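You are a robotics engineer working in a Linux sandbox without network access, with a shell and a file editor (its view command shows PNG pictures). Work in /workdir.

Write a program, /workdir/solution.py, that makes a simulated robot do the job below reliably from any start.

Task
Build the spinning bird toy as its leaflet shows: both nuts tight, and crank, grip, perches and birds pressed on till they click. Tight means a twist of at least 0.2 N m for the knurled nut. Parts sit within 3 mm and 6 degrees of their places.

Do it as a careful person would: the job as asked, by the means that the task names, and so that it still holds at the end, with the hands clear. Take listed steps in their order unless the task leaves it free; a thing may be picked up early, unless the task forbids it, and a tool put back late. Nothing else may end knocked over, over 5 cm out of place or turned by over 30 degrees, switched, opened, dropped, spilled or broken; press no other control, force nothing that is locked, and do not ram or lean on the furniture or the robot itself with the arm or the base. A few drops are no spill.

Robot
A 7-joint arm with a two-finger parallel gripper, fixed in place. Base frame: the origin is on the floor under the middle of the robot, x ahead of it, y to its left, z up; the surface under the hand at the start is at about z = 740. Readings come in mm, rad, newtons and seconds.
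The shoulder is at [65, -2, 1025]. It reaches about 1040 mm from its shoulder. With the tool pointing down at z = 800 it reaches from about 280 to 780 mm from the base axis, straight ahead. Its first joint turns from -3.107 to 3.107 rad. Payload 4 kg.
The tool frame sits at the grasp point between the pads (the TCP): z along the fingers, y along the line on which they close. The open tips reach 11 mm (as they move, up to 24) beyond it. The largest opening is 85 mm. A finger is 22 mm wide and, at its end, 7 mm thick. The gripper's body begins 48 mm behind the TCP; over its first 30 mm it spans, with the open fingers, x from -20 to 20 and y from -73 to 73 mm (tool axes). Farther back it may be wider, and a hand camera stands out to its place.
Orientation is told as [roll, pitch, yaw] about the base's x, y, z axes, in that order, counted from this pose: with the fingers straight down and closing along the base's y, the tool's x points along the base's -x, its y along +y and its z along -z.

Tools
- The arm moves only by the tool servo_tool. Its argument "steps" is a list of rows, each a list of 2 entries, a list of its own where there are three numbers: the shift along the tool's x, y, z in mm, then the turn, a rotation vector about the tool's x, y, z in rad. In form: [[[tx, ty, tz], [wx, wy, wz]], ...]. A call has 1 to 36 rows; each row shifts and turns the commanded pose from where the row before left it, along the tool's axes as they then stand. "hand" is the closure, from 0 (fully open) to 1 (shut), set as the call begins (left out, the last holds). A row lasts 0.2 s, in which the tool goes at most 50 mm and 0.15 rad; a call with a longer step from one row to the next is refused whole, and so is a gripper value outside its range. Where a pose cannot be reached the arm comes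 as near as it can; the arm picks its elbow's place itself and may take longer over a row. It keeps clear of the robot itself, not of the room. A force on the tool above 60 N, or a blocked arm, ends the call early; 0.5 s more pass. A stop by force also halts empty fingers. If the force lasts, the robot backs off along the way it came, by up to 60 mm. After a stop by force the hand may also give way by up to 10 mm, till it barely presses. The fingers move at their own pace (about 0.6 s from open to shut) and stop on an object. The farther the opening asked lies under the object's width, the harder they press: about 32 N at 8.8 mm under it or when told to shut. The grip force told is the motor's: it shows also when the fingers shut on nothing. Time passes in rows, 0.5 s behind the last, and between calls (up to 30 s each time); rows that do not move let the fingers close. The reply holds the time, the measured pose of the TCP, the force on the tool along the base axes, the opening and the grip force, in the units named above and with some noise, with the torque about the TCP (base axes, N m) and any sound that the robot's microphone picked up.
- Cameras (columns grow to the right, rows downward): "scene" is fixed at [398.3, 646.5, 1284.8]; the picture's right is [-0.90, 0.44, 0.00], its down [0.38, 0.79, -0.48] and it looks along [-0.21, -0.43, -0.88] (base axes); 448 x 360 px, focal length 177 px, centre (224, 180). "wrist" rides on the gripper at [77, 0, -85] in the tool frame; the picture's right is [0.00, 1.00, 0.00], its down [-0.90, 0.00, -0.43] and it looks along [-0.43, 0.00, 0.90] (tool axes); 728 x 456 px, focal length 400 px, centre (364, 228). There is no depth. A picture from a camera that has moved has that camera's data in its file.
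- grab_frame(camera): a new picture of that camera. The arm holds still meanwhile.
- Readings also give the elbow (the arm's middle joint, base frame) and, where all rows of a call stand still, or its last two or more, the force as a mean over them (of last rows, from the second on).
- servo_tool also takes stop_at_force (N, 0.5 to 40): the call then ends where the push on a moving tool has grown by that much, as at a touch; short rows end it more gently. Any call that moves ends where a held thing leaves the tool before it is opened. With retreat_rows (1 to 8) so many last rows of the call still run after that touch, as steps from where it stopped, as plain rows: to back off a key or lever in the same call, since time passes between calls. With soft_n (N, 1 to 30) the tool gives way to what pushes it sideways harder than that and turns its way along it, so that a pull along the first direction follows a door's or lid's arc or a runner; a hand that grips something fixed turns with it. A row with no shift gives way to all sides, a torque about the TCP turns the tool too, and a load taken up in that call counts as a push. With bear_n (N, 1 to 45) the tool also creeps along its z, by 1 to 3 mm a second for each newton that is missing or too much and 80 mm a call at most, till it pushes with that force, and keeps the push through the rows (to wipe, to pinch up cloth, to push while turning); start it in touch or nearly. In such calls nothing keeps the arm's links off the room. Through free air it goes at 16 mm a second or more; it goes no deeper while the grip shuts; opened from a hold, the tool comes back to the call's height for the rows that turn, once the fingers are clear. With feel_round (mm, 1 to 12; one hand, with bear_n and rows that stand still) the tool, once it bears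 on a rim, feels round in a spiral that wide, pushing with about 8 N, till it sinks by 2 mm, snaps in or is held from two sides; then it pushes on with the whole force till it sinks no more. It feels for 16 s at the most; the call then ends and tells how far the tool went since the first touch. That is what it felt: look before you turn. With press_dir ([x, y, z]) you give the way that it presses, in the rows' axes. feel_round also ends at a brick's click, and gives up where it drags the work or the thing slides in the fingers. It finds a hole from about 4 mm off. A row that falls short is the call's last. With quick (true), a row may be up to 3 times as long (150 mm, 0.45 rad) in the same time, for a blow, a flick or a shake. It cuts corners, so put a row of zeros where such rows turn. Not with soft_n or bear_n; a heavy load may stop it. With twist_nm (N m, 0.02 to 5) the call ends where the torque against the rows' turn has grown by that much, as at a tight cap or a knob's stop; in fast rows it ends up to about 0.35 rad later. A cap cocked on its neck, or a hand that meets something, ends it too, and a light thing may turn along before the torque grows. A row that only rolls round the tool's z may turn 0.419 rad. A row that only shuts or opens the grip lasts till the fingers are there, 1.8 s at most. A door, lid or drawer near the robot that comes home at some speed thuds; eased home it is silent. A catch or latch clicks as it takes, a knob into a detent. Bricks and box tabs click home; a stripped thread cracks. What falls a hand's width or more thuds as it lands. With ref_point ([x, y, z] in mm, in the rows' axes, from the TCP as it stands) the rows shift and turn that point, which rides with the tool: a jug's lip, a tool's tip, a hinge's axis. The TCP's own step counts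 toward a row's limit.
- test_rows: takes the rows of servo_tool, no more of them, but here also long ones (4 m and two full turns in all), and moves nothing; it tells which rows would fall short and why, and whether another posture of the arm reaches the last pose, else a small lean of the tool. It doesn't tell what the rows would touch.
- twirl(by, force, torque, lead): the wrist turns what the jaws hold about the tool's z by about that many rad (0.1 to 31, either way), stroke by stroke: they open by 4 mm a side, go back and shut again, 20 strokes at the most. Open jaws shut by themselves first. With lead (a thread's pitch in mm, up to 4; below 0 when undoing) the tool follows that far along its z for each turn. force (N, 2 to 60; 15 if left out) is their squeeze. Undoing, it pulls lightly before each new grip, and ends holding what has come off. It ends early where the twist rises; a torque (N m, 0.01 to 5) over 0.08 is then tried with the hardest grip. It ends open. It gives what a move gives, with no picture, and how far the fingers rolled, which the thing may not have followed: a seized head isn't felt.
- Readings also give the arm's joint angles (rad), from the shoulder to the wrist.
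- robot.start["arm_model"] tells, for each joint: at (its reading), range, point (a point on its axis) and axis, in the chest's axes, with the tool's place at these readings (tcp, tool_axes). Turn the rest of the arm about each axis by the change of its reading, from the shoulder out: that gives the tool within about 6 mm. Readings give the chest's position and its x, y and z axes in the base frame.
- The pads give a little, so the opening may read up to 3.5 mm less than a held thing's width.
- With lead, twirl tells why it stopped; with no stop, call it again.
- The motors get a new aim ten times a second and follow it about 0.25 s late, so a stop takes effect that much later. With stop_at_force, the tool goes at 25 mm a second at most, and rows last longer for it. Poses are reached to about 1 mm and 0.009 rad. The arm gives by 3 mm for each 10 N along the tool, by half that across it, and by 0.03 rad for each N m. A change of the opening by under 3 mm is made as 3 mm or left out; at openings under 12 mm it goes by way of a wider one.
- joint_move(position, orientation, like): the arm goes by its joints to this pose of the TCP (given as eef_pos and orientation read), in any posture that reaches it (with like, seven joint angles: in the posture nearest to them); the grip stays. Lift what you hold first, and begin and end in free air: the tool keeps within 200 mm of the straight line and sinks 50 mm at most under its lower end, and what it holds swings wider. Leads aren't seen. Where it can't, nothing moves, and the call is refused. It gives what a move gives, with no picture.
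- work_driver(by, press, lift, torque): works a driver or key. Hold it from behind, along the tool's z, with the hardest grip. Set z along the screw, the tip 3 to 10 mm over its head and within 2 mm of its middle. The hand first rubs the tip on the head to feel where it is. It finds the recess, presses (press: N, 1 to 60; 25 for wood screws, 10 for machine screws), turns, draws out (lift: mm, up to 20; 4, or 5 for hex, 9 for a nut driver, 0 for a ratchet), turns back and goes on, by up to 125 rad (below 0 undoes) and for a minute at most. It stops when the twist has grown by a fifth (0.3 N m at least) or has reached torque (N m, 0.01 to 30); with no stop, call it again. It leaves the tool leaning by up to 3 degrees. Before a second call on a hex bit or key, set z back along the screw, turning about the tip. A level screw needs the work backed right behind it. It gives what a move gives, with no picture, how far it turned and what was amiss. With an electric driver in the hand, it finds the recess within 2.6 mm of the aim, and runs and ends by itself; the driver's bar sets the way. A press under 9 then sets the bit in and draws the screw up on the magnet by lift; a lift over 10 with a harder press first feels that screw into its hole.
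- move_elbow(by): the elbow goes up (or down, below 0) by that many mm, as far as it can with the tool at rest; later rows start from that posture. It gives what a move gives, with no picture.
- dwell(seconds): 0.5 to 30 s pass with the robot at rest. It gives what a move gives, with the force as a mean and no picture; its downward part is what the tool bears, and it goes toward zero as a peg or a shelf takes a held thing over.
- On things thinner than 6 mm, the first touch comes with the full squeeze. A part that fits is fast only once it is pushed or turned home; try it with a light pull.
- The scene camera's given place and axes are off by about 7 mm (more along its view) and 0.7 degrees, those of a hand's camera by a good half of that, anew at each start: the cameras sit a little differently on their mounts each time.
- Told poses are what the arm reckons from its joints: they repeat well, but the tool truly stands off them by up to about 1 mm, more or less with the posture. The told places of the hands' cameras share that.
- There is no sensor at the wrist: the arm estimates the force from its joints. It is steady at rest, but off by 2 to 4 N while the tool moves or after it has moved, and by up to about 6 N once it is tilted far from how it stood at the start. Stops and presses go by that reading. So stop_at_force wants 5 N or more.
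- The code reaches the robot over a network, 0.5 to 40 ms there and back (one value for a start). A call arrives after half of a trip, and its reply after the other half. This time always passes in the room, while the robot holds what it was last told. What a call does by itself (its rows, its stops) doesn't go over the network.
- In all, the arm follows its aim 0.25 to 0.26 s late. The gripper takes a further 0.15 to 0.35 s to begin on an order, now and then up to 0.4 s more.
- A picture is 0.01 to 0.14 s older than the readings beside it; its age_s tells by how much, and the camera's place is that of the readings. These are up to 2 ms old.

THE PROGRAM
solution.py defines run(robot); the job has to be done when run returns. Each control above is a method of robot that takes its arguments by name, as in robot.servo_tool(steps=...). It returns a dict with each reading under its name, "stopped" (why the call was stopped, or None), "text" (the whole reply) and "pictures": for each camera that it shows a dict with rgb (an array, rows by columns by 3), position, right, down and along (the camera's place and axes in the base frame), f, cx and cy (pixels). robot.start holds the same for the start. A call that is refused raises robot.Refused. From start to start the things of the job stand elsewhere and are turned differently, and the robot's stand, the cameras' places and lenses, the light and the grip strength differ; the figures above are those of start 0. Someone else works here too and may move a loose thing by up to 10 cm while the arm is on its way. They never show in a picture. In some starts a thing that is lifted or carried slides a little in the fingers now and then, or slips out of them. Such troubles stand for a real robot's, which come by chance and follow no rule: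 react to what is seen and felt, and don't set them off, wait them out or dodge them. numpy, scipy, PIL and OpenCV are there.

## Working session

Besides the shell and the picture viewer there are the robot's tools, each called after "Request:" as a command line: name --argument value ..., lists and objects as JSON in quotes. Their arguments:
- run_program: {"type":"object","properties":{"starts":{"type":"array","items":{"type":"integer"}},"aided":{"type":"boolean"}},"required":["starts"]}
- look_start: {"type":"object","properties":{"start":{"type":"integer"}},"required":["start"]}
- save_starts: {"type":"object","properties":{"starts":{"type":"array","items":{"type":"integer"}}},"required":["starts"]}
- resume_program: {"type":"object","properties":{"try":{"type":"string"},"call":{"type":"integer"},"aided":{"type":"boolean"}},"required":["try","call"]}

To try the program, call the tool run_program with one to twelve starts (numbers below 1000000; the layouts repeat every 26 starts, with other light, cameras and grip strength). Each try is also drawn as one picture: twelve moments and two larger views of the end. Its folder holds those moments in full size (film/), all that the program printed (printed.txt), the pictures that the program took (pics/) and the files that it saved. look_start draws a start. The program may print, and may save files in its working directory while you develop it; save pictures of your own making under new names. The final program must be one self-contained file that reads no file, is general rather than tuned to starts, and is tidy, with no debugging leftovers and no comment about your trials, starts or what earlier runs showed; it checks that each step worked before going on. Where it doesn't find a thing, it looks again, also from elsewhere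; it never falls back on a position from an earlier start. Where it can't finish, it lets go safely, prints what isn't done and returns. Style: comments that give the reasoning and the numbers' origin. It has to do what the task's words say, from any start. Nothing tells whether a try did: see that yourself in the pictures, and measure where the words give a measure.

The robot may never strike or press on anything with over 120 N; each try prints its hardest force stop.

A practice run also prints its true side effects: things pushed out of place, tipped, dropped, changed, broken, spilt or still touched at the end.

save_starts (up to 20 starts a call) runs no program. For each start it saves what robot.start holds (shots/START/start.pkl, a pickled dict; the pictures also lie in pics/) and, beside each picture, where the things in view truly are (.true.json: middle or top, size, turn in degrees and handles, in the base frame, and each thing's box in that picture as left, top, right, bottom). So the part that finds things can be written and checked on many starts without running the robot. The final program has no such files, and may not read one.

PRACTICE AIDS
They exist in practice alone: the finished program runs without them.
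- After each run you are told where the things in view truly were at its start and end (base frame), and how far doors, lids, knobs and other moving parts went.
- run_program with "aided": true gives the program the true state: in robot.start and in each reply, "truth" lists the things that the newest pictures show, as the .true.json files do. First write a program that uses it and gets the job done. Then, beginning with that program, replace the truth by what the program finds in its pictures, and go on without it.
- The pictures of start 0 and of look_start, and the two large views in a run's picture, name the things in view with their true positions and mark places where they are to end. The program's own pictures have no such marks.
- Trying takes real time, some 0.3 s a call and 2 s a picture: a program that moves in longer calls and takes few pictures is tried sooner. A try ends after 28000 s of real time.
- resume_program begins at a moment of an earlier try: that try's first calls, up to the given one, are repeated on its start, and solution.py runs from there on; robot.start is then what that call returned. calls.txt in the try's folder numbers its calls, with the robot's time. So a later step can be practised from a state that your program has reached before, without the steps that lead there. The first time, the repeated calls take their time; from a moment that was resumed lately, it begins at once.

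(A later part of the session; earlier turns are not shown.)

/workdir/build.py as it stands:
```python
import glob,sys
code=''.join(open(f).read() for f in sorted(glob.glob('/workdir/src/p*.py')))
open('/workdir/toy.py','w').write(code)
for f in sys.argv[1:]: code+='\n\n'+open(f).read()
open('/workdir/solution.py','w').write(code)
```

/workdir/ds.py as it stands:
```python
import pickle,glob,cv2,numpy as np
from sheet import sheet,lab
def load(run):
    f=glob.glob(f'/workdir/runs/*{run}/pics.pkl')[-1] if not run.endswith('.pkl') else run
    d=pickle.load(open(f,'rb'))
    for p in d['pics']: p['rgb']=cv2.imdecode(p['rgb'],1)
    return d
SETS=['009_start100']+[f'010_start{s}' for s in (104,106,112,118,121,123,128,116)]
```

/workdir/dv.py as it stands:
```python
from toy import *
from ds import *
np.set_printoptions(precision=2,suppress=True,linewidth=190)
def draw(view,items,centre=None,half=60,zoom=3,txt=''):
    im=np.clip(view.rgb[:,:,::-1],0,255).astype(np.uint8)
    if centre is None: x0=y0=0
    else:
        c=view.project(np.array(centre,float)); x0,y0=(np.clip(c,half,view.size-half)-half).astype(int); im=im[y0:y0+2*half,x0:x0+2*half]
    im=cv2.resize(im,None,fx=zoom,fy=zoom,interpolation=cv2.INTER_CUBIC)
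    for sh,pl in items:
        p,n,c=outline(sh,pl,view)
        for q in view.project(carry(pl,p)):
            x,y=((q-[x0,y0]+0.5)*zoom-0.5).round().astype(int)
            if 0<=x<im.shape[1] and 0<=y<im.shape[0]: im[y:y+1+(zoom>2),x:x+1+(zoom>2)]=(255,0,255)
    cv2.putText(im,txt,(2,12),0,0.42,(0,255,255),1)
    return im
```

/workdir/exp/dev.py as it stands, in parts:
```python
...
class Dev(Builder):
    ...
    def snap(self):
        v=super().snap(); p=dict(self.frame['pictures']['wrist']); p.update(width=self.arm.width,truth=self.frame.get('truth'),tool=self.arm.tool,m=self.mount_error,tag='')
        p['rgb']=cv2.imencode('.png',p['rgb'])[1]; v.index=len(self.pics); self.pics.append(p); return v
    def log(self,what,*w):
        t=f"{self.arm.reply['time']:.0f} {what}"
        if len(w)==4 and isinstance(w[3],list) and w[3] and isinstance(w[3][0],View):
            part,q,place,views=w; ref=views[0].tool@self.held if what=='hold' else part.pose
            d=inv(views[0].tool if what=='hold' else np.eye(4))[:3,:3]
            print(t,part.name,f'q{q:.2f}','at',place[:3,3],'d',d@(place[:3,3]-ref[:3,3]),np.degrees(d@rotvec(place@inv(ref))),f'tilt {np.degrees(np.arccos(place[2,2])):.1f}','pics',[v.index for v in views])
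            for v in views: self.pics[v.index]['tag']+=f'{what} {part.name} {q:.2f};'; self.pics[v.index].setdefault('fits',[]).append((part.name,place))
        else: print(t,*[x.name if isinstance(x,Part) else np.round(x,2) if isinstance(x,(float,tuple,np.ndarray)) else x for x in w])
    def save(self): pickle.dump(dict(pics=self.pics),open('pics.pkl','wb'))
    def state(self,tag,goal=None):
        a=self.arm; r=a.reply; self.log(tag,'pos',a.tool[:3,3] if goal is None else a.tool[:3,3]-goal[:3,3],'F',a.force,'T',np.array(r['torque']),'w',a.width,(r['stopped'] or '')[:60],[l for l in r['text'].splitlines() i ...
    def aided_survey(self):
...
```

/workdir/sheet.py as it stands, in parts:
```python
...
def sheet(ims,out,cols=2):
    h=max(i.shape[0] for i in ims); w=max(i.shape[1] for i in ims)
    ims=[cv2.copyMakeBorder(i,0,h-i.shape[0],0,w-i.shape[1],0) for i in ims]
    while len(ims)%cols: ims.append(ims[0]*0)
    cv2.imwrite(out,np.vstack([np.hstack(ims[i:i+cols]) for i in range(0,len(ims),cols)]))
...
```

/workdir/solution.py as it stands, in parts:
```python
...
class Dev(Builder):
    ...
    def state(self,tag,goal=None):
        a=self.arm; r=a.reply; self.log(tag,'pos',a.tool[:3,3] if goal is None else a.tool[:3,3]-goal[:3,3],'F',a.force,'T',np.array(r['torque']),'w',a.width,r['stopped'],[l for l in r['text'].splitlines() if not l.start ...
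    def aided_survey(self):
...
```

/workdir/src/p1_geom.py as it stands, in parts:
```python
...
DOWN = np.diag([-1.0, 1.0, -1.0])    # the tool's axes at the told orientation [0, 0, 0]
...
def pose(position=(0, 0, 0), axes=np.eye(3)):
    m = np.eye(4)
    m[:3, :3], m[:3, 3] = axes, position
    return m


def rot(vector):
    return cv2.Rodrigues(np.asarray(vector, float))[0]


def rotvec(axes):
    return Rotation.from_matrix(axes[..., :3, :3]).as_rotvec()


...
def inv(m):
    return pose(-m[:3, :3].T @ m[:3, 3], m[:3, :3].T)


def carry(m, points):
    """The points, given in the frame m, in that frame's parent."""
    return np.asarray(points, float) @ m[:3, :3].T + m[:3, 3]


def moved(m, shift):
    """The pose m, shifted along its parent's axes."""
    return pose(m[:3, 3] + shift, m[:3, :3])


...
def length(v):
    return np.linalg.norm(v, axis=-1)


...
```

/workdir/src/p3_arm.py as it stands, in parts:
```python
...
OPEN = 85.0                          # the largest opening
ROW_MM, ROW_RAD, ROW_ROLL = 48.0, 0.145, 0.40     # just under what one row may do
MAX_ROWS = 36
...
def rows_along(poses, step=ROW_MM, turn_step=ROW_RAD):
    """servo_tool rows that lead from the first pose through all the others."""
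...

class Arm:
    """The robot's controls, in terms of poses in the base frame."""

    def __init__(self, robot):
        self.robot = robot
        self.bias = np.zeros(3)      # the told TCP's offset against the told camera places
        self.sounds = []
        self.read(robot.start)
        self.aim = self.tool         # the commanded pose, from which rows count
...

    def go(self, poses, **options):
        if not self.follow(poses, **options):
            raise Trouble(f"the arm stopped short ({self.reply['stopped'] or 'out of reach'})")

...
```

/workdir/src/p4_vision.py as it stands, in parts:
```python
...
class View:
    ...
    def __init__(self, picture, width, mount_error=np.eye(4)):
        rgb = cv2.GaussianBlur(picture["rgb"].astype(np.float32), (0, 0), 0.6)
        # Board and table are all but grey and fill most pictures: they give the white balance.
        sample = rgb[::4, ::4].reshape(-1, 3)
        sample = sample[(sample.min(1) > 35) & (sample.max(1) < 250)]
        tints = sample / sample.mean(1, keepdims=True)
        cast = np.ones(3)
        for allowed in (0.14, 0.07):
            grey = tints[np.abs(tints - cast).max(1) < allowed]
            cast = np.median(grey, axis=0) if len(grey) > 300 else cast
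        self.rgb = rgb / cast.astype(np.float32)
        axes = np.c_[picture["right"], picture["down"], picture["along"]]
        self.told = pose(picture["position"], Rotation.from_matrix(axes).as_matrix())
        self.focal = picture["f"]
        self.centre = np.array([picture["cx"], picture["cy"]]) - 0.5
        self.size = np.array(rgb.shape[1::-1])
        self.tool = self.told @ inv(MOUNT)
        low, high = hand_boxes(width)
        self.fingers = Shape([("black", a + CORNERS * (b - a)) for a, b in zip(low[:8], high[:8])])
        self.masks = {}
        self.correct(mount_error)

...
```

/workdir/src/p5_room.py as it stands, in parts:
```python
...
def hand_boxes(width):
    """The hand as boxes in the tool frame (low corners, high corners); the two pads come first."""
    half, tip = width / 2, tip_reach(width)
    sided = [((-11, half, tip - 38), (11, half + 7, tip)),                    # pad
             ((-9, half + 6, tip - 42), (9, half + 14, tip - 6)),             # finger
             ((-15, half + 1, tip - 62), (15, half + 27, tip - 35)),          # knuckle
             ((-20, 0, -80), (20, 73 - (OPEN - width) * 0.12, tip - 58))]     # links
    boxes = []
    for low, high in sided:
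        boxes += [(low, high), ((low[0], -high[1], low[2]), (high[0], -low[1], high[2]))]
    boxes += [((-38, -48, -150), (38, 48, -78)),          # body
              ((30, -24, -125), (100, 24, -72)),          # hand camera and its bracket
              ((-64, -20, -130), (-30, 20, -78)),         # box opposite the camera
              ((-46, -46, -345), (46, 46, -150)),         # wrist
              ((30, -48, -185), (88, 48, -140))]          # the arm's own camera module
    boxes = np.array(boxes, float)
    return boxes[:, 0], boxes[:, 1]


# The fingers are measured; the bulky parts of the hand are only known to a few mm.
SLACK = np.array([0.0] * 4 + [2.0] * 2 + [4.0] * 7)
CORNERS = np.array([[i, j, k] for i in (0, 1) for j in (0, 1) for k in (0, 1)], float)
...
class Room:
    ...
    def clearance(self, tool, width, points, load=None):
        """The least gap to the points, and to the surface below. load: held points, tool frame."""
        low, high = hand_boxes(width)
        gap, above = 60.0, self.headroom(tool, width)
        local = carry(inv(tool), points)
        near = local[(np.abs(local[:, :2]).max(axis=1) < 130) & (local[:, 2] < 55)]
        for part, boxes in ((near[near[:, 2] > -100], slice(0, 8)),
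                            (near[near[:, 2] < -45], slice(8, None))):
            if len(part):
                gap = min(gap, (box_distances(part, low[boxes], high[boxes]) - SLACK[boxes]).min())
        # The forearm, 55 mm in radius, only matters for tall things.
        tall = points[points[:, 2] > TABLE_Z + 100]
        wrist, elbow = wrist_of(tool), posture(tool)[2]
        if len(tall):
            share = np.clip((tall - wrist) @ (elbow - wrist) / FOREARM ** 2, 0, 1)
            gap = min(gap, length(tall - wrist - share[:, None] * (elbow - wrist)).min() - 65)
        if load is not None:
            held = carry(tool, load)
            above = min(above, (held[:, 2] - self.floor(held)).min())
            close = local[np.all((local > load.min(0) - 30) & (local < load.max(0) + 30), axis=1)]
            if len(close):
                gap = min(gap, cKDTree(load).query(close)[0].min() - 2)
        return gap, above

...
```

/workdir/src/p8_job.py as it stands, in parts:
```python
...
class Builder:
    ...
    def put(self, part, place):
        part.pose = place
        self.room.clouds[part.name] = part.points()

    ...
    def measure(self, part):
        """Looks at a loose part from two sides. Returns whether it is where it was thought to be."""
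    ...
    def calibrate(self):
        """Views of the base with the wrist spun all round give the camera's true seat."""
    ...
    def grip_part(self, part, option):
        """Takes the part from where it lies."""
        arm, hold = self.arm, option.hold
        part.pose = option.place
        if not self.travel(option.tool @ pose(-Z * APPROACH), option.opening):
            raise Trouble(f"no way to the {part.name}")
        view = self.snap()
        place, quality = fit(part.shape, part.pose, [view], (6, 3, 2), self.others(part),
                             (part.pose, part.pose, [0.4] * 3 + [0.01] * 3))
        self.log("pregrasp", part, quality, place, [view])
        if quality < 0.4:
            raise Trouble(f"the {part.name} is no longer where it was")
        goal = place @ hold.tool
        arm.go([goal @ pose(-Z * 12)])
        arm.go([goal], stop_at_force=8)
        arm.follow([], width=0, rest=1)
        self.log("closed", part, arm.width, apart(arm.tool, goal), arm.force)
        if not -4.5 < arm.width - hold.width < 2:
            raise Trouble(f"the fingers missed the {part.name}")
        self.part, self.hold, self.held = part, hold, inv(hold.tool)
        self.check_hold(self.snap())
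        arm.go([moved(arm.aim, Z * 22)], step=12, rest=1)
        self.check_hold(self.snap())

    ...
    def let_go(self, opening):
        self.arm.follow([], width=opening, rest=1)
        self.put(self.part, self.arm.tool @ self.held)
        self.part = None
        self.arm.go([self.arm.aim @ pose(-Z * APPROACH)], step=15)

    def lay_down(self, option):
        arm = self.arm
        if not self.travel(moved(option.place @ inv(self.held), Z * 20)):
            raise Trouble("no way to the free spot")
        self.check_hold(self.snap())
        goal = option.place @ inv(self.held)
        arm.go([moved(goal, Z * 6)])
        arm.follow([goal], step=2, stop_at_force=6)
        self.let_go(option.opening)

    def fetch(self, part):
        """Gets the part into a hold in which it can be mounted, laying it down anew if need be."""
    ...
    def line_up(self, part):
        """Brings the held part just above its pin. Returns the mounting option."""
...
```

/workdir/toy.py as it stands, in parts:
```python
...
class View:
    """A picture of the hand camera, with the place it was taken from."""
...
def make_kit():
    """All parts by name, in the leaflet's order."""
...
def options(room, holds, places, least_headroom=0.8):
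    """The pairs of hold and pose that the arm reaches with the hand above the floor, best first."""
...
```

Request:
run_program --starts '[104]' --aided true

```text
start 104: the program ran to its end; ended at 181 s after 192 calls; force stops 0; side effects: none; picture: runs/012_start104/film.png
truly, at the start (base frame, mm): toy base middle [590.0, 301.0, 778.0], turned -78.0 degrees; green gear middle [419.0, 562.0, 767.0], turned 93.0 degrees; red gear middle [507.0, 485.0, 765.0], turned 142.0 degrees; yellow gear middle [222.0, 412.0, 768.0], turned 48.0 degrees; blue gear middle [340.0, 305.0, 768.0], turned -156.0 degrees; gear bridge middle [478.0, 139.0, 761.0], turned -45.0 degrees; knurled nut middle [200.0, 482.0, 751.0], turned 72.0 degrees; knurled nut middle [255.0, 350.0, 757.0], turned -168.0 degrees; green crank middle [521.0, 23.0, 758.0], turned 95.0 degrees; crank grip middle [632.0, 68.0, 758.0], turned 74.0 degrees; red perch middle [764.0, 128.0, 805.0], turned -45.0 degrees; red bird middle [878.0, 53.0, 759.0], turned -11.0 degrees; yellow perch middle [711.0, 75.0, 787.0], turned -45.0 degrees; yellow bird middle [747.0, 204.0, 759.0], turned -11.0 degrees; blue perch middle [700.0, 33.0, 757.0], turned 65.0 degrees; blue bird middle [621.0, 24.0, 759.0], turned -36.0 degrees
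truly, at the end (base frame, mm): toy base middle [590.0, 300.0, 778.0], turned -77.0 degrees; green gear middle [573.0, 377.0, 790.0], turned 80.0 degrees; red gear middle [586.0, 321.0, 790.0], turned 147.0 degrees; yellow gear middle [596.0, 273.0, 790.0], turned 43.0 degrees; blue gear middle [607.0, 226.0, 790.0], turned -123.0 degrees; gear bridge middle [591.0, 300.0, 789.0], turned -77.0 degrees; knurled nut middle [200.0, 482.0, 751.0], turned 72.0 degrees; knurled nut middle [255.0, 350.0, 757.0], turned -168.0 degrees; red perch middle [764.0, 128.0, 805.0], turned -45.0 degrees; red bird middle [878.0, 53.0, 759.0], turned -11.0 degrees; yellow perch middle [711.0, 75.0, 787.0], turned -45.0 degrees; yellow bird middle [747.0, 204.0, 759.0], turned -11.0 degrees; folded blue shorts middle [12.0, 712.0, 764.0], turned -44.0 degrees; folded grey shorts middle [9.0, 705.0, 748.0], turned -46.0 degrees; grey work board middle [538.0, 199.0, 751.0], turned -45.0 degrees
 the tool's z of: [4.712, -2.443]"]
141 down pos [-0.16 -1.28 -0.91] F [0.4 3.2 6.3] T [-0.25  0.03 -0.01] w 17.7 None ["joints allow a turn about the tool's z of: [4.712, -2.618]"]
147 measure blue gear q0.66 at [606.64 225.93 771.14] d [0.23 0.76 1.26] [-0.17 -0.08  0.48] tilt 0.2 pics [50, 51]
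   REL [76.96 -0.25  1.19] [-0.01 -0.32  0.31]
152 measure bridge q0.84 at [477.9  138.57 756.32] d [-0.1  -0.43 -0.68] [-0.89  1.01 -0.03] tilt 1.4 pics [52, 53]
152 plan bridge 10 [(np.float64(1.7260612386555423), 52, array([ 0.13, -0.16, -0.98])), (np.float64(1.764950908278461), 52, array([ 0.13, -0.16, -0.98])), (np.float64(1.7931310730559764), 52, array([-0.02, -0.02, -1.  ]))]
158 pregrasp bridge q0.90 at [477.71 138.8  756.02] d [-0.19  0.23 -0.3 ] [ 0.18 -0.08 -0.08] tilt 1.2 pics [54]
162 closed bridge 34.0 [4.03 0.01] [-0.4  1.1  0.6]
162 hold bridge q0.90 at [475.39 136.14 755.57] d [ 0.25  0.06 -0.67] [-0.33 -0.04  0.28] tilt 1.3 pics [55]
163 hold bridge q0.89 at [475.91 136.57 778.29] d [0.02 0.02 0.  ] [-0.18 -0.01  0.04] tilt 1.1 pics [56]
166 hold bridge q0.85 at [589.6  298.28 810.1 ] d [-0.02  0.    0.01] [-0.15 -0.04  0.  ] tilt 0.3 pics [57]
166 parent base q0.61 at [590.23 301.17 770.01] d [-0.04  0.04 -0.09] [-0.02 -0.   -0.41] tilt 0.1 pics [57]
167 above pos [-0.39 -2.51 20.81] F [-0.4  0.   1.3] T [-0.08  0.    0.06] w 34.0 None ["joints allow a turn about the tool's z of: [4.712, -2.269]"]
168 down pos [-0.19 -2.11 20.41] F [-0.9  0.   1.5] T [ 0.   -0.06  0.14] w 34.0 stopped in row 4: the force on the tool changed by as much as was asked; the commanded pose now lies on the row's line, as far along as the tool got ["joints allow a turn about the tool's z of: [4.712, -2.269]", "stopped in row 4: the force on the tool changed by as much as was asked; the commanded pose now lies on the row's line, as far along as the tool got"]
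175 measure bridge q0.34 at [587.29 298.13 796.88] d [-1.71 -0.15 -7.44] [-4.76  7.59 -0.78] tilt 9.2 pics [60, 61]
   REL [ 2.45 -1.9  34.22] [-0.19 -0.13 -0.07]
181 measure first nut q0.81 at [203.45 479.76 745.73] d [ 3.45 -2.24  1.63] [  3.   -49.5  -69.27] tilt 46.4 pics [62, 63]
181 plan first nut 0 []
Traceback (most recent call last):
  File "solution.py", line 1348, in run
    p=b.kit[n]; b.fetch(p); o=b.line_up(p); up=b.base.pose[:3,2]
                ~~~~~~~^^^
  File "solution.py", line 1264, in fetch
    raise Trouble(f"the {part.name} cannot be taken")
<run_path>.Trouble: the first nut cannot be taken
```

```bash
cd /workdir; sed -i "s/'elbow','chest'))/'elbow','chest','joints allow','stopped in'))/; s/r\['stopped'\],\[l/(r['stopped'] or '')[:60],[l/" exp/dev.py; sed -e 's/\["joints allow[^]]*\]"*\]*//' runs/012_start104/printed.txt | cut -c1-190 | head -62
```

```text
missing []
43 calibrate base q0.79 at [590.28 301.13 770.1 ] d [ 0.28  0.13 -1.05] [0.11 0.08 0.46] tilt 0.1 pics [4, 5, 6, 7, 8, 9, 10, 11]
48 measure green gear q0.75 at [415.17 558.84 749.03] d [-3.83 -3.16  0.53] [-10.68  10.73  -0.65] tilt 15.1 pics [12, 13]
48 plan green gear 6 [(np.float64(1.0449510044167678), 36.7, array([-0.01,  0.01, -1.  ])), (np.float64(1.0611779619376631), 36.7, array([-0.1 ,  0.06, -0.99])), (np.float64(1.10473979298707
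52 pregrasp green gear q0.77 at [415.11 558.99 748.5 ] d [-0.06  0.15 -0.52] [-0.28  0.06 -0.07] tilt 15.4 pics [14]
56 closed green gear 18.0 [2.13 0.01] [0.2 2.6 2.6]
56 hold green gear q0.72 at [415.16 558.39 746.87] d [ 1.35  0.01 -0.02] [-0.08  0.57  0.24] tilt 15.2 pics [15]
57 hold green gear q0.80 at [415.61 558.89 769.1 ] d [ 0.18 -0.02 -0.19] [-0.04 -0.11 -0.12] tilt 15.3 pics [16]
60 hold green gear q0.85 at [572.77 374.94 793.5 ] d [ 0.04 -0.02 -0.07] [ 0.04 -0.14  0.03] tilt 0.5 pics [17]
60 parent base q0.82 at [590.24 301.18 769.96] d [-0.03  0.05 -0.14] [-0.08 -0.06 -0.01] tilt 0.0 pics [17]
61 above pos [-0.91 -1.63 17.26] F [0.3 0.7 1.6] T [-0.12  0.16  0.08] w 18.0 None 
63 down pos [-0.51 -0.53 -0.84] F [-0.6  2.1  6.6] T [-0.04 -0.11  0.1 ] w 18.0 None 
69 measure green gear q0.80 at [573.22 376.55 770.96] d [ 0.36 -0.05  1.  ] [-0.14  0.03  0.18] tilt 0.3 pics [20, 21]
   REL [-77.32  -0.39   0.69] [-0.13 -0.18  0.09]
74 measure red gear q0.81 at [503.62 481.27 746.1 ] d [-3.38 -3.73 -0.4 ] [-11.04  10.67  -0.2 ] tilt 15.3 pics [22, 23]
74 plan red gear 6 [(np.float64(1.1409924315666102), 36.7, array([ 0.06, -0.09, -0.99])), (np.float64(1.1961942226514972), 36.7, array([-0.15,  0.07, -0.99])), (np.float64(1.2427189827589056
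77 pregrasp red gear q0.87 at [503.63 481.32 746.05] d [ 0.02  0.06 -0.05] [ 0.02  0.13 -0.03] tilt 15.4 pics [24]
80 closed red gear 17.7 [3.09 0.  ] [-2.2  1.9  3.6]
80 hold red gear q0.75 at [502.92 479.75 744.28] d [ 0.83 -0.06 -0.14] [-0.01  0.17 -0.29] tilt 15.4 pics [25]
81 hold red gear q0.82 at [503.14 480.37 766.59] d [ 0.25 -0.01 -0.24] [ 0.   -0.07 -0.01] tilt 15.5 pics [26]
84 hold red gear q0.74 at [584.23 319.56 792.96] d [ 0.12  0.01 -0.17] [0.01 0.05 0.02] tilt 0.3 pics [27]
84 parent base q0.85 at [590.46 301.09 769.96] d [ 0.18 -0.04 -0.14] [-0.13 -0.12  0.03] tilt 0.0 pics [27]
85 above pos [-1.41 -1.86 16.91] F [-1.   1.4  2. ] T [-0.38  0.    0.13] w 17.7 None 
87 down pos [-0.81 -0.46 -1.69] F [-0.7  3.5  5.2] T [-0.3  -0.21 -0.03] w 17.7 None 
94 measure red gear q0.65 at [585.39 321.12 770.66] d [0.44 0.06 1.6 ] [-0.34 -0.01 -0.2 ] tilt 0.2 pics [30, 31]
   REL [-20.57  -0.46   0.51] [ 0.23 -0.18 -0.17]
99 measure yellow gear q0.79 at [221.61 411.64 749.36] d [-0.39 -0.36 -0.14] [-0.3  -0.05 -0.12] tilt 0.3 pics [32, 33]
99 plan yellow gear 6 [(np.float64(0.6886349353752114), 36.7, array([ 0.  , -0.01, -1.  ])), (np.float64(0.7021464339642561), 36.7, array([ 0.  , -0.01, -1.  ])), (np.float64(0.7315443008353
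103 pregrasp yellow gear q0.86 at [221.71 411.64 749.02] d [ 0.1   0.   -0.34] [-0.04  0.02  0.01] tilt 0.3 pics [34]
106 closed yellow gear 17.7 [2.53 0.01] [-1.   1.7  1.2]
106 hold yellow gear q0.84 at [220.6  411.18 747.8 ] d [1.72 0.05 0.56] [-0.06  0.73 -0.  ] tilt 0.3 pics [35]
108 hold yellow gear q0.85 at [220.18 411.66 770.37] d [ 0.18  0.   -0.26] [-0.02 -0.22 -0.  ] tilt 0.3 pics [36]
112 hold yellow gear q0.47 at [595.17 272.62 793.9 ] d [ 0.19  0.01 -0.11] [-0.01  0.11  0.02] tilt 0.4 pics [37]
112 parent base q0.93 at [590.28 301.28 770.09] d [ 0.    0.14 -0.01] [-0.03 -0.01 -0.  ] tilt 0.1 pics [37]
113 above pos [-1.13 -1.6  17.11] F [-1.2 -0.4  1. ] T [-0.08 -0.1   0.09] w 17.7 None 
115 down pos [-0.63 -1.3  -0.59] F [1.  2.3 4.4] T [-0.21 -0.18  0.13] w 17.7 None 
121 measure yellow gear q0.63 at [596.36 273.83 771.97] d [0.94 0.69 1.71] [-0.46 -0.35  0.54] tilt 0.2 pics [40, 41]
   REL [27.97  0.05  1.93] [ 0.28 -0.2   0.58]
126 measure blue gear q0.86 at [339.98 305.03 748.96] d [-0.02  0.03 -0.54] [-0.05  0.2  -0.3 ] tilt 0.2 pics [42, 43]
126 plan blue gear 6 [(np.float64(0.626330501492151), 36.7, array([-0., -0., -1.])), (np.float64(0.6386653617696398), 36.7, array([-0., -0., -1.])), (np.float64(0.6462049789414195), 36.7, ar
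130 pregrasp blue gear q0.87 at [340.04 304.84 748.85] d [ 0.06 -0.2  -0.11] [-0.04  0.   -0.08] tilt 0.2 pics [44]
133 closed blue gear 17.7 [3.17 0.01] [-0.9  0.9  2.7]
133 hold blue gear q0.82 at [339.35 304.36 747.54] d [2.26 0.04 0.77] [-0.11  0.93 -0.1 ] tilt 0.4 pics [45]
134 hold blue gear q0.87 at [340.05 304.55 770.15] d [ 0.19  0.03 -0.33] [-0.02 -0.34 -0.05] tilt 0.2 pics [46]
138 hold blue gear q0.55 at [605.33 224.35 793.95] d [ 0.09  0.01 -0.18] [0.09 0.17 0.04] tilt 0.6 pics [47]
138 parent base q0.88 at [590.28 301.05 770.05] d [-0.   -0.08 -0.06] [ 0.01 -0.04 -0.  ] tilt 0.1 pics [47]
139 above pos [-1.46 -2.18 17.09] F [-1.8  0.1  1.7] T [-0.09 -0.19  0.19] w 17.7 None 
141 down pos [-0.16 -1.28 -0.91] F [0.4 3.2 6.3] T [-0.25  0.03 -0.01] w 17.7 None 
147 measure blue gear q0.66 at [606.64 225.93 771.14] d [0.23 0.76 1.26] [-0.17 -0.08  0.48] tilt 0.2 pics [50, 51]
   REL [76.96 -0.25  1.19] [-0.01 -0.32  0.31]
152 measure bridge q0.84 at [477.9  138.57 756.32] d [-0.1  -0.43 -0.68] [-0.89  1.01 -0.03] tilt 1.4 pics [52, 53]
152 plan bridge 10 [(np.float64(1.7260612386555423), 52, array([ 0.13, -0.16, -0.98])), (np.float64(1.764950908278461), 52, array([ 0.13, -0.16, -0.98])), (np.float64(1.7931310730559764), 52
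158 pregrasp bridge q0.90 at [477.71 138.8  756.02] d [-0.19  0.23 -0.3 ] [ 0.18 -0.08 -0.08] tilt 1.2 pics [54]
162 closed bridge 34.0 [4.03 0.01] [-0.4  1.1  0.6]
162 hold bridge q0.90 at [475.39 136.14 755.57] d [ 0.25  0.06 -0.67] [-0.33 -0.04  0.28] tilt 1.3 pics [55]
163 hold bridge q0.89 at [475.91 136.57 778.29] d [0.02 0.02 0.  ] [-0.18 -0.01  0.04] tilt 1.1 pics [56]
166 hold bridge q0.85 at [589.6  298.28 810.1 ] d [-0.02  0.    0.01] [-0.15 -0.04  0.  ] tilt 0.3 pics [57]
166 parent base q0.61 at [590.23 301.17 770.01] d [-0.04  0.04 -0.09] [-0.02 -0.   -0.41] tilt 0.1 pics [57]
167 above pos [-0.39 -2.51 20.81] F [-0.4  0.   1.3] T [-0.08  0.    0.06] w 34.0 None 
168 down pos [-0.19 -2.11 20.41] F [-0.9  0.   1.5] T [ 0.   -0.06  0.14] w 34.0 stopped in row 4: the force on the tool changed by as much as was asked; the commanded pose now lies on the r
175 measure bridge q0.34 at [587.29 298.13 796.88] d [-1.71 -0.15 -7.44] [-4.76  7.59 -0.78] tilt 9.2 pics [60, 61]
   REL [ 2.45 -1.9  34.22] [-0.19 -0.13 -0.07]
```

```bash
cd /workdir; cat > pv.py <<'E'
# python3 pv.py RUN idx,idx [half zoom cols] : pictures of a dev run with fits overlaid
from dv import *
import sys
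kit=make_kit(); d=load(sys.argv[1]); a=sys.argv[3:]+[None]*3
half=int(a[0] or 0); zoom=float(a[1] or 1); ims=[]
for i in map(int,sys.argv[2].split(',')):
    p=d['pics'][i]; v=View(p,p['width'],p['m']); items=[(kit[n].shape,pl) for n,pl in p.get('fits',[])]
    c=carry(items[0][1],items[0][0].middle) if items else carry(v.tool,[0,0,20])
    if 'F' in sys.argv: items=items+[(v.fingers,v.tool)]; v.blocked=lambda r,*a:np.zeros(len(r),bool)
    ims.append(draw(v,items,c if half else None,half,int(zoom),f"{i} {p['tag']}"))
sheet(ims,'v/s.png',int(a[2] or 2))
E
python3 pv.py 012_start104 14,17,37,57,58,60 0 1 2 F
```

```text
(no output)
```

View /workdir/v/s.png

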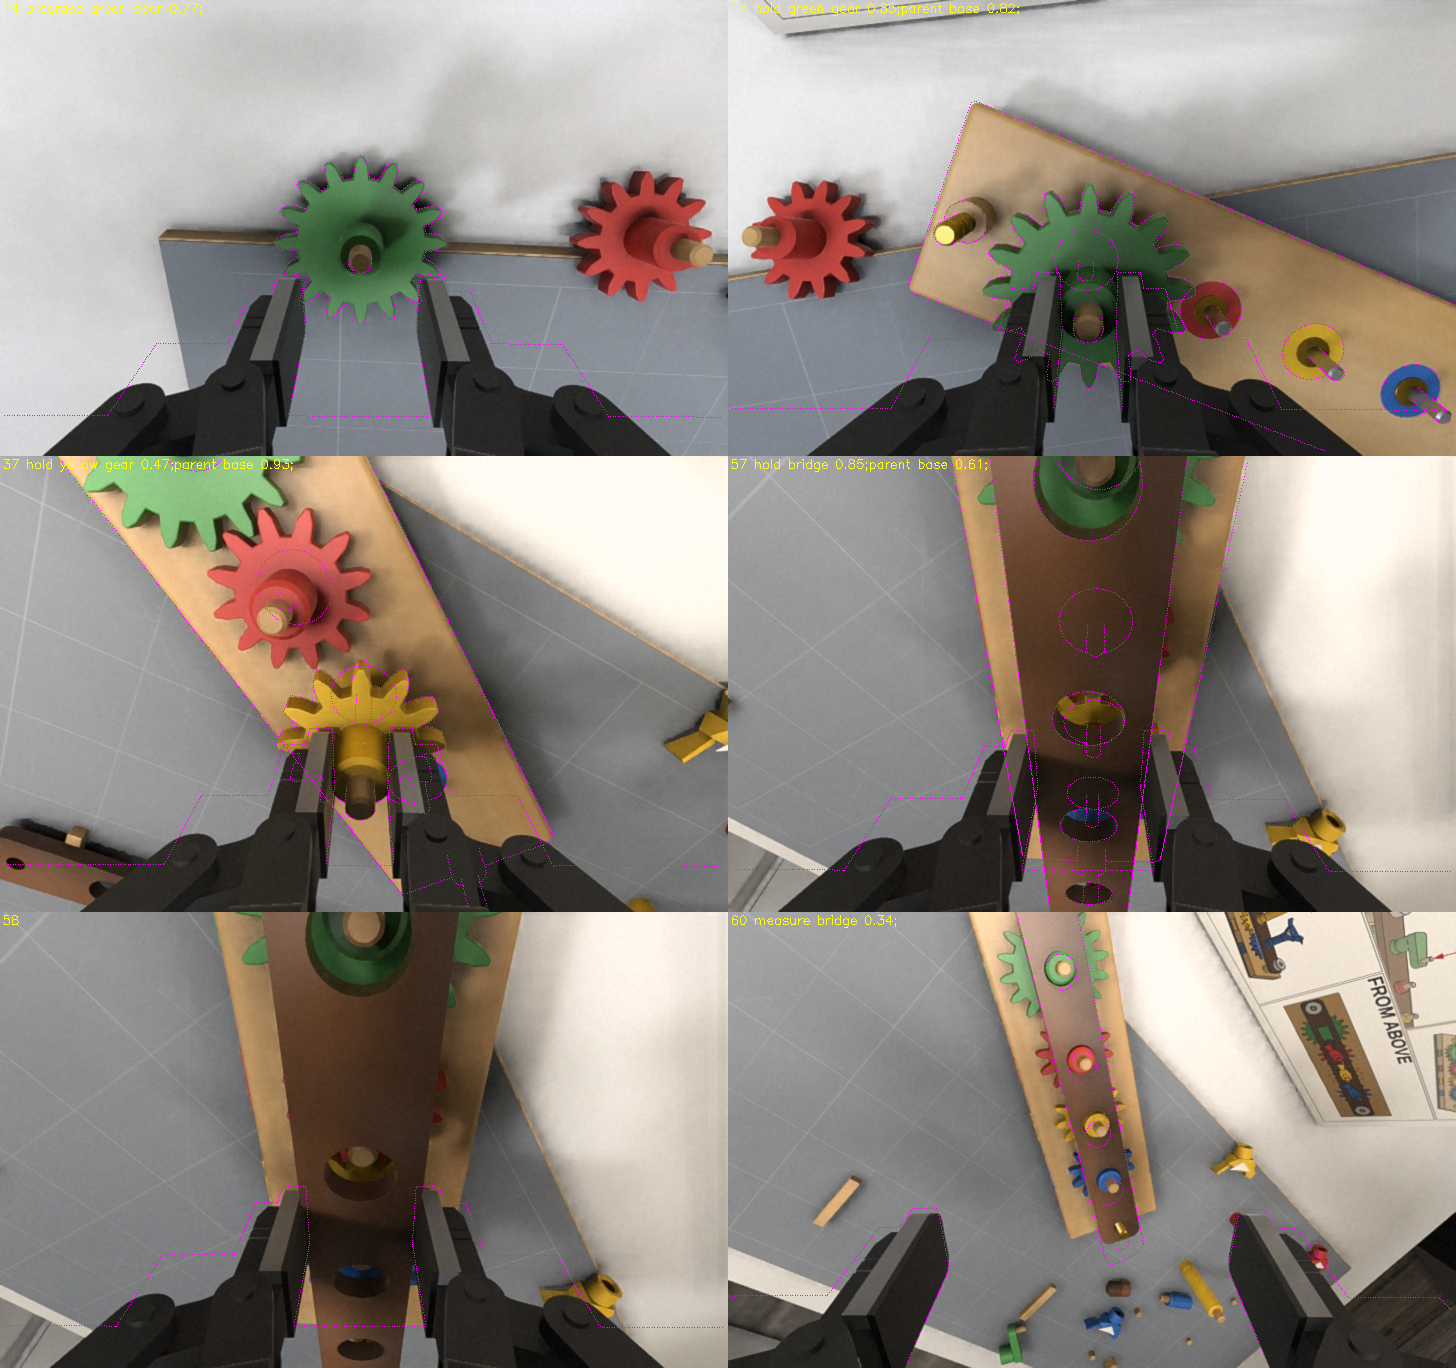

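```bash
cd /workdir; python3 - <<'E'
s=open('/workdir/src/p3_arm.py').read()
a=s.index('class Arm:'); b=s.index('    def go(self')
s=s[:a]+'''# A reading lies up to 0.5 mm and 0.0045 rad off the commanded pose; these are the variances.
READING_NOISE = np.diag([0.4 ** 2] * 3 + [0.003 ** 2] * 3)


class Arm:
    """The robot's controls, in terms of poses in the base frame.

    Rows count from the commanded pose, which is never told. A small error in its orientation
    grows to millimetres over a long move, so a Kalman filter tracks it from the readings.
    """

    def __init__(self, robot):
        self.robot = robot
        self.bias = np.zeros(3)      # the told TCP's offset against the told camera places
        self.clicks = 0
        self.read(robot.start)
        self.forget_aim()

    def read(self, reply):
        self.reply = reply
        axes = Rotation.from_euler("xyz", reply["orientation"]).as_matrix() @ DOWN
        self.tool = pose(np.array(reply["eef_pos"]) - self.bias, axes)
        self.joints = np.array(reply["joint angles"])
        self.width = reply["grip_width"]
        self.force = np.array(reply["ft_force"])
        self.clicks += "click" in reply["text"]
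        return reply

    def forget_aim(self):
        self.aim, self.doubt = self.tool, 9 * READING_NOISE

    def track_aim(self, goal, in_free_air):
        carried = np.eye(6)
        carried[:3, 3:] = np.cross(goal[:3, 3] - self.aim[:3, 3], np.eye(3))
        self.aim, self.doubt = goal, carried @ self.doubt @ carried.T + 0.02 * READING_NOISE
        if in_free_air:
            miss = np.r_[self.tool[:3, 3] - goal[:3, 3], rotvec(self.tool @ inv(goal))]
            weighed = np.linalg.inv(self.doubt + READING_NOISE)
            self.miss = miss
            if miss @ weighed @ miss > 40:    # far beyond chance: the robot has reset its aim
                return self.forget_aim()
            gain = self.doubt @ weighed
            fix = gain @ miss
            self.aim = pose(goal[:3, 3] + fix[:3], rot(fix[3:]) @ goal[:3, :3])
            self.doubt = self.doubt - gain @ self.doubt

    def call(self, control, **arguments):
        """Runs a control that leaves the commanded pose wherever it has ended."""
        self.read(getattr(self.robot, control)(**arguments))
        self.forget_aim()
        return self.reply

    def follow(self, poses, step=ROW_MM, turn_step=ROW_RAD, width=None, rest=0, touch=False, **options):
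        """Goes through the poses. Returns False if the arm was stopped or fell short.

        touch: the move may end in contact, where the reading is no guide to the commanded pose.
        """
        rows = rows_along([self.aim] + list(poses), step, turn_step)
        rows += [[[0, 0, 0], [0, 0, 0]]] * max(rest, not rows)
        if width is not None:
            options["hand"] = float(np.clip(1 - width / OPEN, 0, 1))
        for first in range(0, len(rows), MAX_ROWS):
            reply = self.read(self.robot.servo_tool(steps=rows[first:first + MAX_ROWS], **options))
            if reply["stopped"] or "out of reach" in reply["text"]:
                self.forget_aim()
                return False
        if "bear_n" in options or "soft_n" in options:
            self.forget_aim()
        else:
            self.track_aim(poses[-1] if len(poses) else self.aim, not touch)
        return True

'''+s[b:]
open('/workdir/src/p3_arm.py','w').write(s)
s=open('/workdir/src/p5_room.py').read()
s=s.replace('''             ((-15, half + 1, tip - 62), (15, half + 27, tip - 35)),          # knuckle
             ((-20, 0, -80), (20, 73 - (OPEN - width) * 0.12, tip - 58))]     # links''','''             ((-15, half + 1, tip - 62), (15, half + 24, tip - 35)),          # knuckle
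             ((-20, half - 8, tip - 72), (20, min(half + 38, 73), tip - 48)),  # links
             ((-20, 0, -80), (20, 73 - (OPEN - width) * 0.12, tip - 66))]''')
s=s.replace("SLACK = np.array([0.0] * 4 + [2.0] * 2 + [4.0] * 7)","SLACK = np.array([0.0] * 4 + [1.0] * 6 + [4.0] * 5)").replace("slice(0, 8)","slice(0, 10)").replace("slice(8, None)","slice(10, None)")
open('/workdir/src/p5_room.py','w').write(s)
s=open('/workdir/src/p4_vision.py').read()
s=s.replace("zip(low[:8], high[:8])","zip(low[:10], high[:10])")
open('/workdir/src/p4_vision.py','w').write(s)
s=open('/workdir/src/p8_job.py').read()
s=s.replace("arm.go([goal], stop_at_force=8)","arm.go([goal], stop_at_force=8, touch=True)").replace("arm.follow([], width=0, rest=1)","arm.follow([], width=0, rest=1, touch=True)")
s=s.replace("self.arm.follow([], width=opening, rest=1)","self.arm.follow([], width=opening, rest=1, touch=True)").replace("step=2, stop_at_force=6)","step=2, stop_at_force=6, touch=True)")
open('/workdir/src/p8_job.py','w').write(s)
s=open('/workdir/exp/dev.py').read()
s=s.replace("    def save(self)",'''    def checkpoint(self,tag):
        self.arm.follow([])
        print('CHECKPOINT',tag,self.arm.reply['time'])
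        pickle.dump(dict(time=self.arm.reply['time'],q=self.arm.joints,parts={n:(p.pose,p.mounted) for n,p in self.kit.items()},room=(self.room.board,self.room.clouds),m=self.mount_error,arm=(self.arm.aim,self.arm.doubt,self.arm.bias)),open(f'cp_{tag}.pkl'.replace(' ','_'),'wb'))
    def restore(self):
        import glob
        if self.robot.start['time']<1: return False
        C=[pickle.load(open(f,'rb')) for f in glob.glob('/workdir/runs/*/cp_*.pkl')]
        c=min(C,key=lambda c:abs(c['time']-self.robot.start['time'])*0.01+length(c['q']-self.arm.joints))
        print('restored',c['time'],self.robot.start['time'],length(c['q']-self.arm.joints))
        for n,(pl,m) in c['parts'].items(): self.kit[n].pose,self.kit[n].mounted=pl,m
        self.room.board,self.room.clouds=c['room']; self.mount_error=c['m']; self.arm.aim,self.arm.doubt,self.arm.bias=c['arm']; self.arm.read(self.robot.start)
        return True
    def save(self)''')
s=s.replace("        else: print(t,","        elif what=='plan': print(t,w[0].name,w[1],[(round(float(c),1),o,np.round(z,2).tolist()) for c,o,z in w[2][:1]])\n        else: print(t,")
open('/workdir/exp/dev.py','w').write(s)
E
cat > exp/e1.py <<'E'
def run(robot):
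    b=Dev(robot); arm=b.arm
    real=sys.stdout; sys.stdout=open('log.txt','w')
    try:
        if not b.restore(): b.aided_survey(); b.calibrate()
        for n,p in list(b.kit.items())[1:]:
            if p.mounted: continue
            b.checkpoint(n)
            b.fetch(p); o=b.line_up(p); up=b.base.pose[:3,2]
            arm.go([moved(o.tool,up*(p.entry+2))],rest=1); b.state('above',o.tool); print('   lean',o.tool[:3,2],'miss',arm.miss*[1,1,1,1e3,1e3,1e3])
            arm.follow([moved(o.tool,-up*1.5)],step=3,stop_at_force=7,touch=True); b.state('down',o.tool); b.snap()
            if p.kind=='nut':
                for k in range(4):
                    z=arm.tool[2,3]
                    arm.call('twirl',by=20,lead=1.25,torque=0.25,force=15); b.state('twirl',o.tool); b.snap()
                    if z-arm.tool[2,3]<2.5: break
            elif p.kind not in('gear','bridge'):
                z=o.tool[:3,2]; give=0.15*up+0.15*z*(z@up)
                start=arm.aim; c=arm.clicks
                for f in (10,20,30,40,50,60):
                    ok=arm.follow([moved(start,-give*f)],step=1.5,touch=True); b.state(f'press{f}',o.tool)
                    if arm.clicks>c or not ok: break
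                b.snap()
                arm.follow([pose(arm.tool[:3,3],arm.aim[:3,:3])],touch=True); b.state('eased',o.tool)
            b.let_go(o.opening); b.put(p,o.place); b.measure(p); p.mounted=True; print('   REL',p.pose[:3,3]-o.place[:3,3],np.degrees(rotvec(inv(o.place)@p.pose)))
    except Exception: traceback.print_exc(file=sys.stdout)
    b.save(); sys.stdout.flush(); sys.stdout=real
E
python3 build.py exp/dev.py exp/e1.py
```

```text
(no output)
```

Request:
run_program --starts '[104,118]' --aided true

```text
start 104: the program ran to its end; ended at 179 s after 193 calls; force stops 0; side effects: none; picture: runs/013_start104/film.png
truly, at the start (base frame, mm): toy base middle [590.0, 301.0, 778.0], turned -78.0 degrees; green gear middle [419.0, 562.0, 767.0], turned 93.0 degrees; red gear middle [507.0, 485.0, 765.0], turned 142.0 degrees; yellow gear middle [222.0, 412.0, 768.0], turned 48.0 degrees; blue gear middle [340.0, 305.0, 768.0], turned -156.0 degrees; gear bridge middle [478.0, 139.0, 761.0], turned -45.0 degrees; knurled nut middle [200.0, 482.0, 751.0], turned 72.0 degrees; knurled nut middle [255.0, 350.0, 757.0], turned -168.0 degrees; green crank middle [521.0, 23.0, 758.0], turned 95.0 degrees; crank grip middle [632.0, 68.0, 758.0], turned 74.0 degrees; red perch middle [764.0, 128.0, 805.0], turned -45.0 degrees; red bird middle [878.0, 53.0, 759.0], turned -11.0 degrees; yellow perch middle [711.0, 75.0, 787.0], turned -45.0 degrees; yellow bird middle [747.0, 204.0, 759.0], turned -11.0 degrees; blue perch middle [700.0, 33.0, 757.0], turned 65.0 degrees; blue bird middle [621.0, 24.0, 759.0], turned -36.0 degrees
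truly, at the end (base frame, mm): toy base middle [590.0, 301.0, 778.0], turned -78.0 degrees; green gear middle [574.0, 377.0, 790.0], turned 80.0 degrees; red gear middle [586.0, 321.0, 790.0], turned 147.0 degrees; yellow gear middle [596.0, 274.0, 790.0], turned 43.0 degrees; blue gear middle [607.0, 226.0, 790.0], turned -123.0 degrees; gear bridge middle [590.0, 300.0, 789.0], turned -77.0 degrees; knurled nut middle [200.0, 482.0, 751.0], turned 72.0 degrees; knurled nut middle [255.0, 350.0, 757.0], turned -168.0 degrees; red perch middle [764.0, 128.0, 805.0], turned -45.0 degrees; red bird middle [878.0, 53.0, 759.0], turned -11.0 degrees; yellow perch middle [711.0, 75.0, 787.0], turned -45.0 degrees; yellow bird middle [747.0, 204.0, 759.0], turned -11.0 degrees; folded blue shorts middle [12.0, 712.0, 764.0], turned -44.0 degrees; folded grey shorts middle [9.0, 705.0, 748.0], turned -46.0 degrees

start 118: the program ran to its end; ended at 344 s after 227 calls; force stops 0; side effects: none; picture: runs/013_start118/film.png
truly, at the start (base frame, mm): toy base middle [597.0, 301.0, 778.0], turned -36.0 degrees; green gear middle [155.0, 507.0, 768.0], turned 63.0 degrees; red gear middle [267.0, 418.0, 768.0], turned 136.0 degrees; yellow gear middle [419.0, 405.0, 768.0], turned 55.0 degrees; blue gear middle [567.0, 539.0, 758.0], turned 102.0 degrees; gear bridge middle [465.0, 230.0, 761.0], turned -47.0 degrees; knurled nut middle [346.0, 608.0, 757.0], turned -129.0 degrees; knurled nut middle [282.0, 659.0, 751.0], turned 99.0 degrees; green crank middle [494.0, 57.0, 751.0], turned -54.0 degrees; crank grip middle [541.0, 224.0, 758.0], turned 100.0 degrees; red perch middle [751.0, 209.0, 805.0], turned -47.0 degrees; red bird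 middle [764.0, 1.0, 759.0], turned -74.0 degrees; yellow perch middle [696.0, 158.0, 787.0], turned -47.0 degrees; yellow bird middle [817.0, 239.0, 751.0], turned 138.0 degrees; blue perch middle [648.0, 66.0, 757.0], turned 40.0 degrees; blue bird middle [900.0, 142.0, 755.0], turned 96.0 degrees
truly, at the end (base frame, mm): toy base middle [597.0, 301.0, 778.0], turned -36.0 degrees; green gear middle [534.0, 347.0, 790.0], turned 9.0 degrees; red gear middle [580.0, 314.0, 790.0], turned 39.0 degrees; yellow gear middle [620.0, 285.0, 790.0], turned 24.0 degrees; blue gear middle [659.0, 257.0, 790.0], turned 39.0 degrees; gear bridge middle [597.0, 301.0, 789.0], turned -36.0 degrees; knurled nut middle [282.0, 659.0, 751.0], turned 101.0 degrees; green crank middle [493.0, 57.0, 750.0], turned -54.0 degrees; red perch middle [751.0, 209.0, 805.0], turned -47.0 degrees; red bird middle [764.0, 1.0, 759.0], turned -74.0 degrees; yellow perch middle [696.0, 158.0, 787.0], turned -47.0 degrees; yellow bird middle [818.0, 239.0, 751.0], turned 138.0 degrees; blue perch middle [648.0, 66.0, 757.0], turned 40.0 degrees; blue bird middle [900.0, 142.0, 755.0], turned 96.0 degrees; folded blue shorts middle [-23.0, 818.0, 764.0], turned -44.0 degrees; folded grey shorts middle [-27.0, 811.0, 748.0], turned -46.0 degrees
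```

```bash
cd /workdir; grep -E "closed|above|down|REL|lean" runs/013_start104/log.txt | cut -c1-150| head -12; tail -22 runs/013_start104/log.txt | cut -c1-200; echo; tail -32 runs/013_start118/log.txt | cut -c1-400
```

```text
56 closed green gear 18.0 [0.1 0. ] [1.6 1.6 1.7]
61 above pos [ 0.27  0.01 19.36] F [0.5 0.8 1.9] T [-0.36  0.26 -0.02] w 18.0  []
   lean [ 0.22  0.16 -0.96] miss [ 0.28  0.04  0.36 -0.21  4.04 -0.21]
63 down pos [ 0.67  0.41 -0.34] F [-0.8 -0.4  3.3] T [-0.2   0.03  0.13] w 18.0  []
   REL [ 0.24  0.15 -0.09] [-0.01 -0.29  0.04]
81 closed red gear 18.0 [0.7 0. ] [-1.2  0.2  1.6]
86 above pos [-0.3  -0.23 18.4 ] F [-0.2 -0.1  0.5] T [-0.18  0.16  0.  ] w 18.0  []
   lean [ 0.24  0.12 -0.96] miss [-0.28 -0.2  -0.6  -0.   -2.81 -1.55]
88 down pos [ 0.2  -0.13 -0.5 ] F [ 0.3 -1.1  3.5] T [-0.01  0.31  0.06] w 18.0  []
   REL [ 0.34 -0.07 -0.44] [ 0.24 -0.22 -0.25]
108 closed yellow gear 17.7 [0.84 0.  ] [-0.5  1.6  2.6]
114 above pos [-0.53  0.09 19.02] F [-1.1  1.   0.8] T [-0.27 -0.18  0.02] w 17.7  []
154 plan bridge 10 [(1.5, 52, [-0.02, -0.02, -1.0])]
157 pregrasp bridge q0.79 at [477.67 138.83 756.23] d [-0.25  0.23 -0.3 ] [ 0.04 -0.16  0.04] tilt 1.1 pics [50]
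160 closed bridge 34.0 [0.7  0.01] [-1.1  1.3  1. ]
160 hold bridge q0.73 at [477.49 138.1  756.2 ] d [-0.   -0.07 -0.09] [ 0.31  0.19 -0.06] tilt 1.2 pics [51]
161 hold bridge q0.73 at [478.06 138.83 778.04] d [-0.02 -0.05  0.02] [ 0.21 -0.02  0.02] tilt 1.0 pics [52]
163 hold bridge q0.77 at [590.56 300.93 812.14] d [-0.29 -0.01  0.24] [ 0.26 -0.13  0.07] tilt 0.5 pics [53]
163 parent base q0.76 at [589.99 300.87 770.24] d [-0.23 -0.05 -0.06] [ 0.05  0.02 -0.01] tilt 0.1 pics [53]
164 above pos [-0.26  0.09 22.69] F [-1.9  1.2  0.9] T [-0.09 -0.03 -0.03] w 34.0  []
   lean [-0.01 -0.   -1.  ] miss [-0.24  0.13 -0.31 -0.5   1.49  0.93]
167 down pos [-0.26 -0.21 -0.31] F [-1.  -0.5  4.1] T [-0.2   0.03 -0.08] w 34.0  []
173 measure bridge q0.78 at [589.44 300.58 784.56] d [-0.55 -0.25  0.32] [ 0.24 -1.98  0.02] tilt 2.0 pics [55, 56]
   REL [-0.55 -0.25  0.32] [ 1.98 -0.19  0.03]
CHECKPOINT first nut 173.8
179 measure first nut q0.79 at [203.02 479.17 744.69] d [ 3.02 -2.83  0.59] [  3.55 -49.26 -69.59] tilt 46.2 pics [57, 58]
179 plan first nut 1 []
Traceback (most recent call last):
  File "solution.py", line 1392, in run
    b.fetch(p); o=b.line_up(p); up=b.base.pose[:3,2]
    ~~~~~~~^^^
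  File "solution.py", line 1291, in fetch
    raise Trouble(f"the {part.name} cannot be taken")
<run_path>.Trouble: the first nut cannot be taken

178 parent base q0.88 at [596.89 301.64 770.9 ] d [-0.05 -0.07  0.01] [-0.01 -0.01 -0.  ] tilt 0.3 pics [53]
178 above pos [ 0.43 -0.24 22.37] F [-0.5 -0.3  0.7] T [-0.05 -0.04  0.2 ] w 33.9  []
   lean [-0.01  0.   -1.  ] miss [ 0.43 -0.13 -0.63  2.39  0.04 -1.11]
181 down pos [ 0.13 -0.04 -0.03] F [ 0.2 -1.6  4.8] T [ 0.13 -0.05  0.03] w 33.9  []
187 measure bridge q0.67 at [596.79 301.63 784.46] d [-0.09  0.05 -0.44] [-1.65  1.36 -0.17] tilt 1.9 pics [55, 56]
   REL [-0.09  0.05 -0.44] [-2.14  0.14 -0.17]
CHECKPOINT first nut 188.1
193 measure first nut q0.77 at [345.4  608.75 750.21] d [-0.6   0.75  0.11] [0.98 0.04 1.62] tilt 1.0 pics [57, 58]
193 plan first nut 1 [(1.1, 43.6, [-0.0, 0.02, -1.0])]
196 pregrasp first nut q0.77 at [345.23 609.07 750.11] d [-0.17  0.32 -0.11] [-0.16 -0.02 -0.  ] tilt 0.8 pics [59]
200 closed first nut 24.0 [0.26 0.  ] [0.8 0.  3.1]
200 hold first nut q0.85 at [345.17 608.57 750.06] d [-0.59 -0.09 -0.28] [-0.06 -0.55  0.  ] tilt 0.5 pics [60]
201 hold first nut q0.84 at [345.12 607.8  772.77] d [-0.07  0.01  0.04] [-0.06 -0.23  0.01] tilt 0.4 pics [61]
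205 hold first nut q0.89 at [494.55 374.82 812.91] d [-0.04  0.01  0.  ] [-0.05 -0.12 -0.  ] tilt 0.2 pics [62]
205 parent base q0.95 at [596.71 301.75 770.9 ] d [-0.22  0.04  0.01] [0.   0.02 0.02] tilt 0.3 pics [62]
206 above pos [-0.35  0.21 14.35] F [ 0.1 -0.6  0.4] T [0.18 0.01 0.05] w 24.0  []
   lean [ 0.01  0.02 -1.  ] miss [-0.35  0.28 -0.65  0.74  3.28  1.92]
208 down pos [ 0.05 -0.19  7.15] F [0.2 2.3 1.4] T [-0.38 -0.01 -0.06] w 24.0 stopped in row 6: the force on the tool changed by as much a []
271 twirl pos [-0.45  0.11  3.95] F [-0.1 -2.1  0.9] T [0.22 0.03 0.03] w 36.0  ['mean force: [0.07, -1.6, 0.87]', 'fingers rolled: 16.057', 'strokes: 6']
331 twirl pos [-0.45  1.01  1.65] F [-0.7 -1.   1.2] T [ 0.18  0.   -0.14] w 36.0  ['mean force: [-0.78, -0.58, 1.21]', 'fingers rolled: 12.392', 'strokes: 5']
338 measure first nut q0.81 at [494.18 375.69 794.63] d [-0.37  0.64  1.38] [-0.9   0.83  1.92] tilt 1.0 pics [66, 67]
   REL [-0.37  0.64  1.38] [ 0.16 -1.22  1.92]
CHECKPOINT second nut 338.3
344 measure second nut q0.83 at [284.92 655.4  746.54] d [ 2.92 -3.6   2.44] [  3.56 -56.39 -94.6 ] tilt 49.7 pics [68, 69]
344 plan second nut 1 []
Traceback (most recent call last):
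  File "solution.py", line 1392, in run
    b.fetch(p); o=b.line_up(p); up=b.base.pose[:3,2]
    ~~~~~~~^^^
  File "solution.py", line 1291, in fetch
    raise Trouble(f"the {part.name} cannot be taken")
<run_path>.Trouble: the second nut cannot be taken
```

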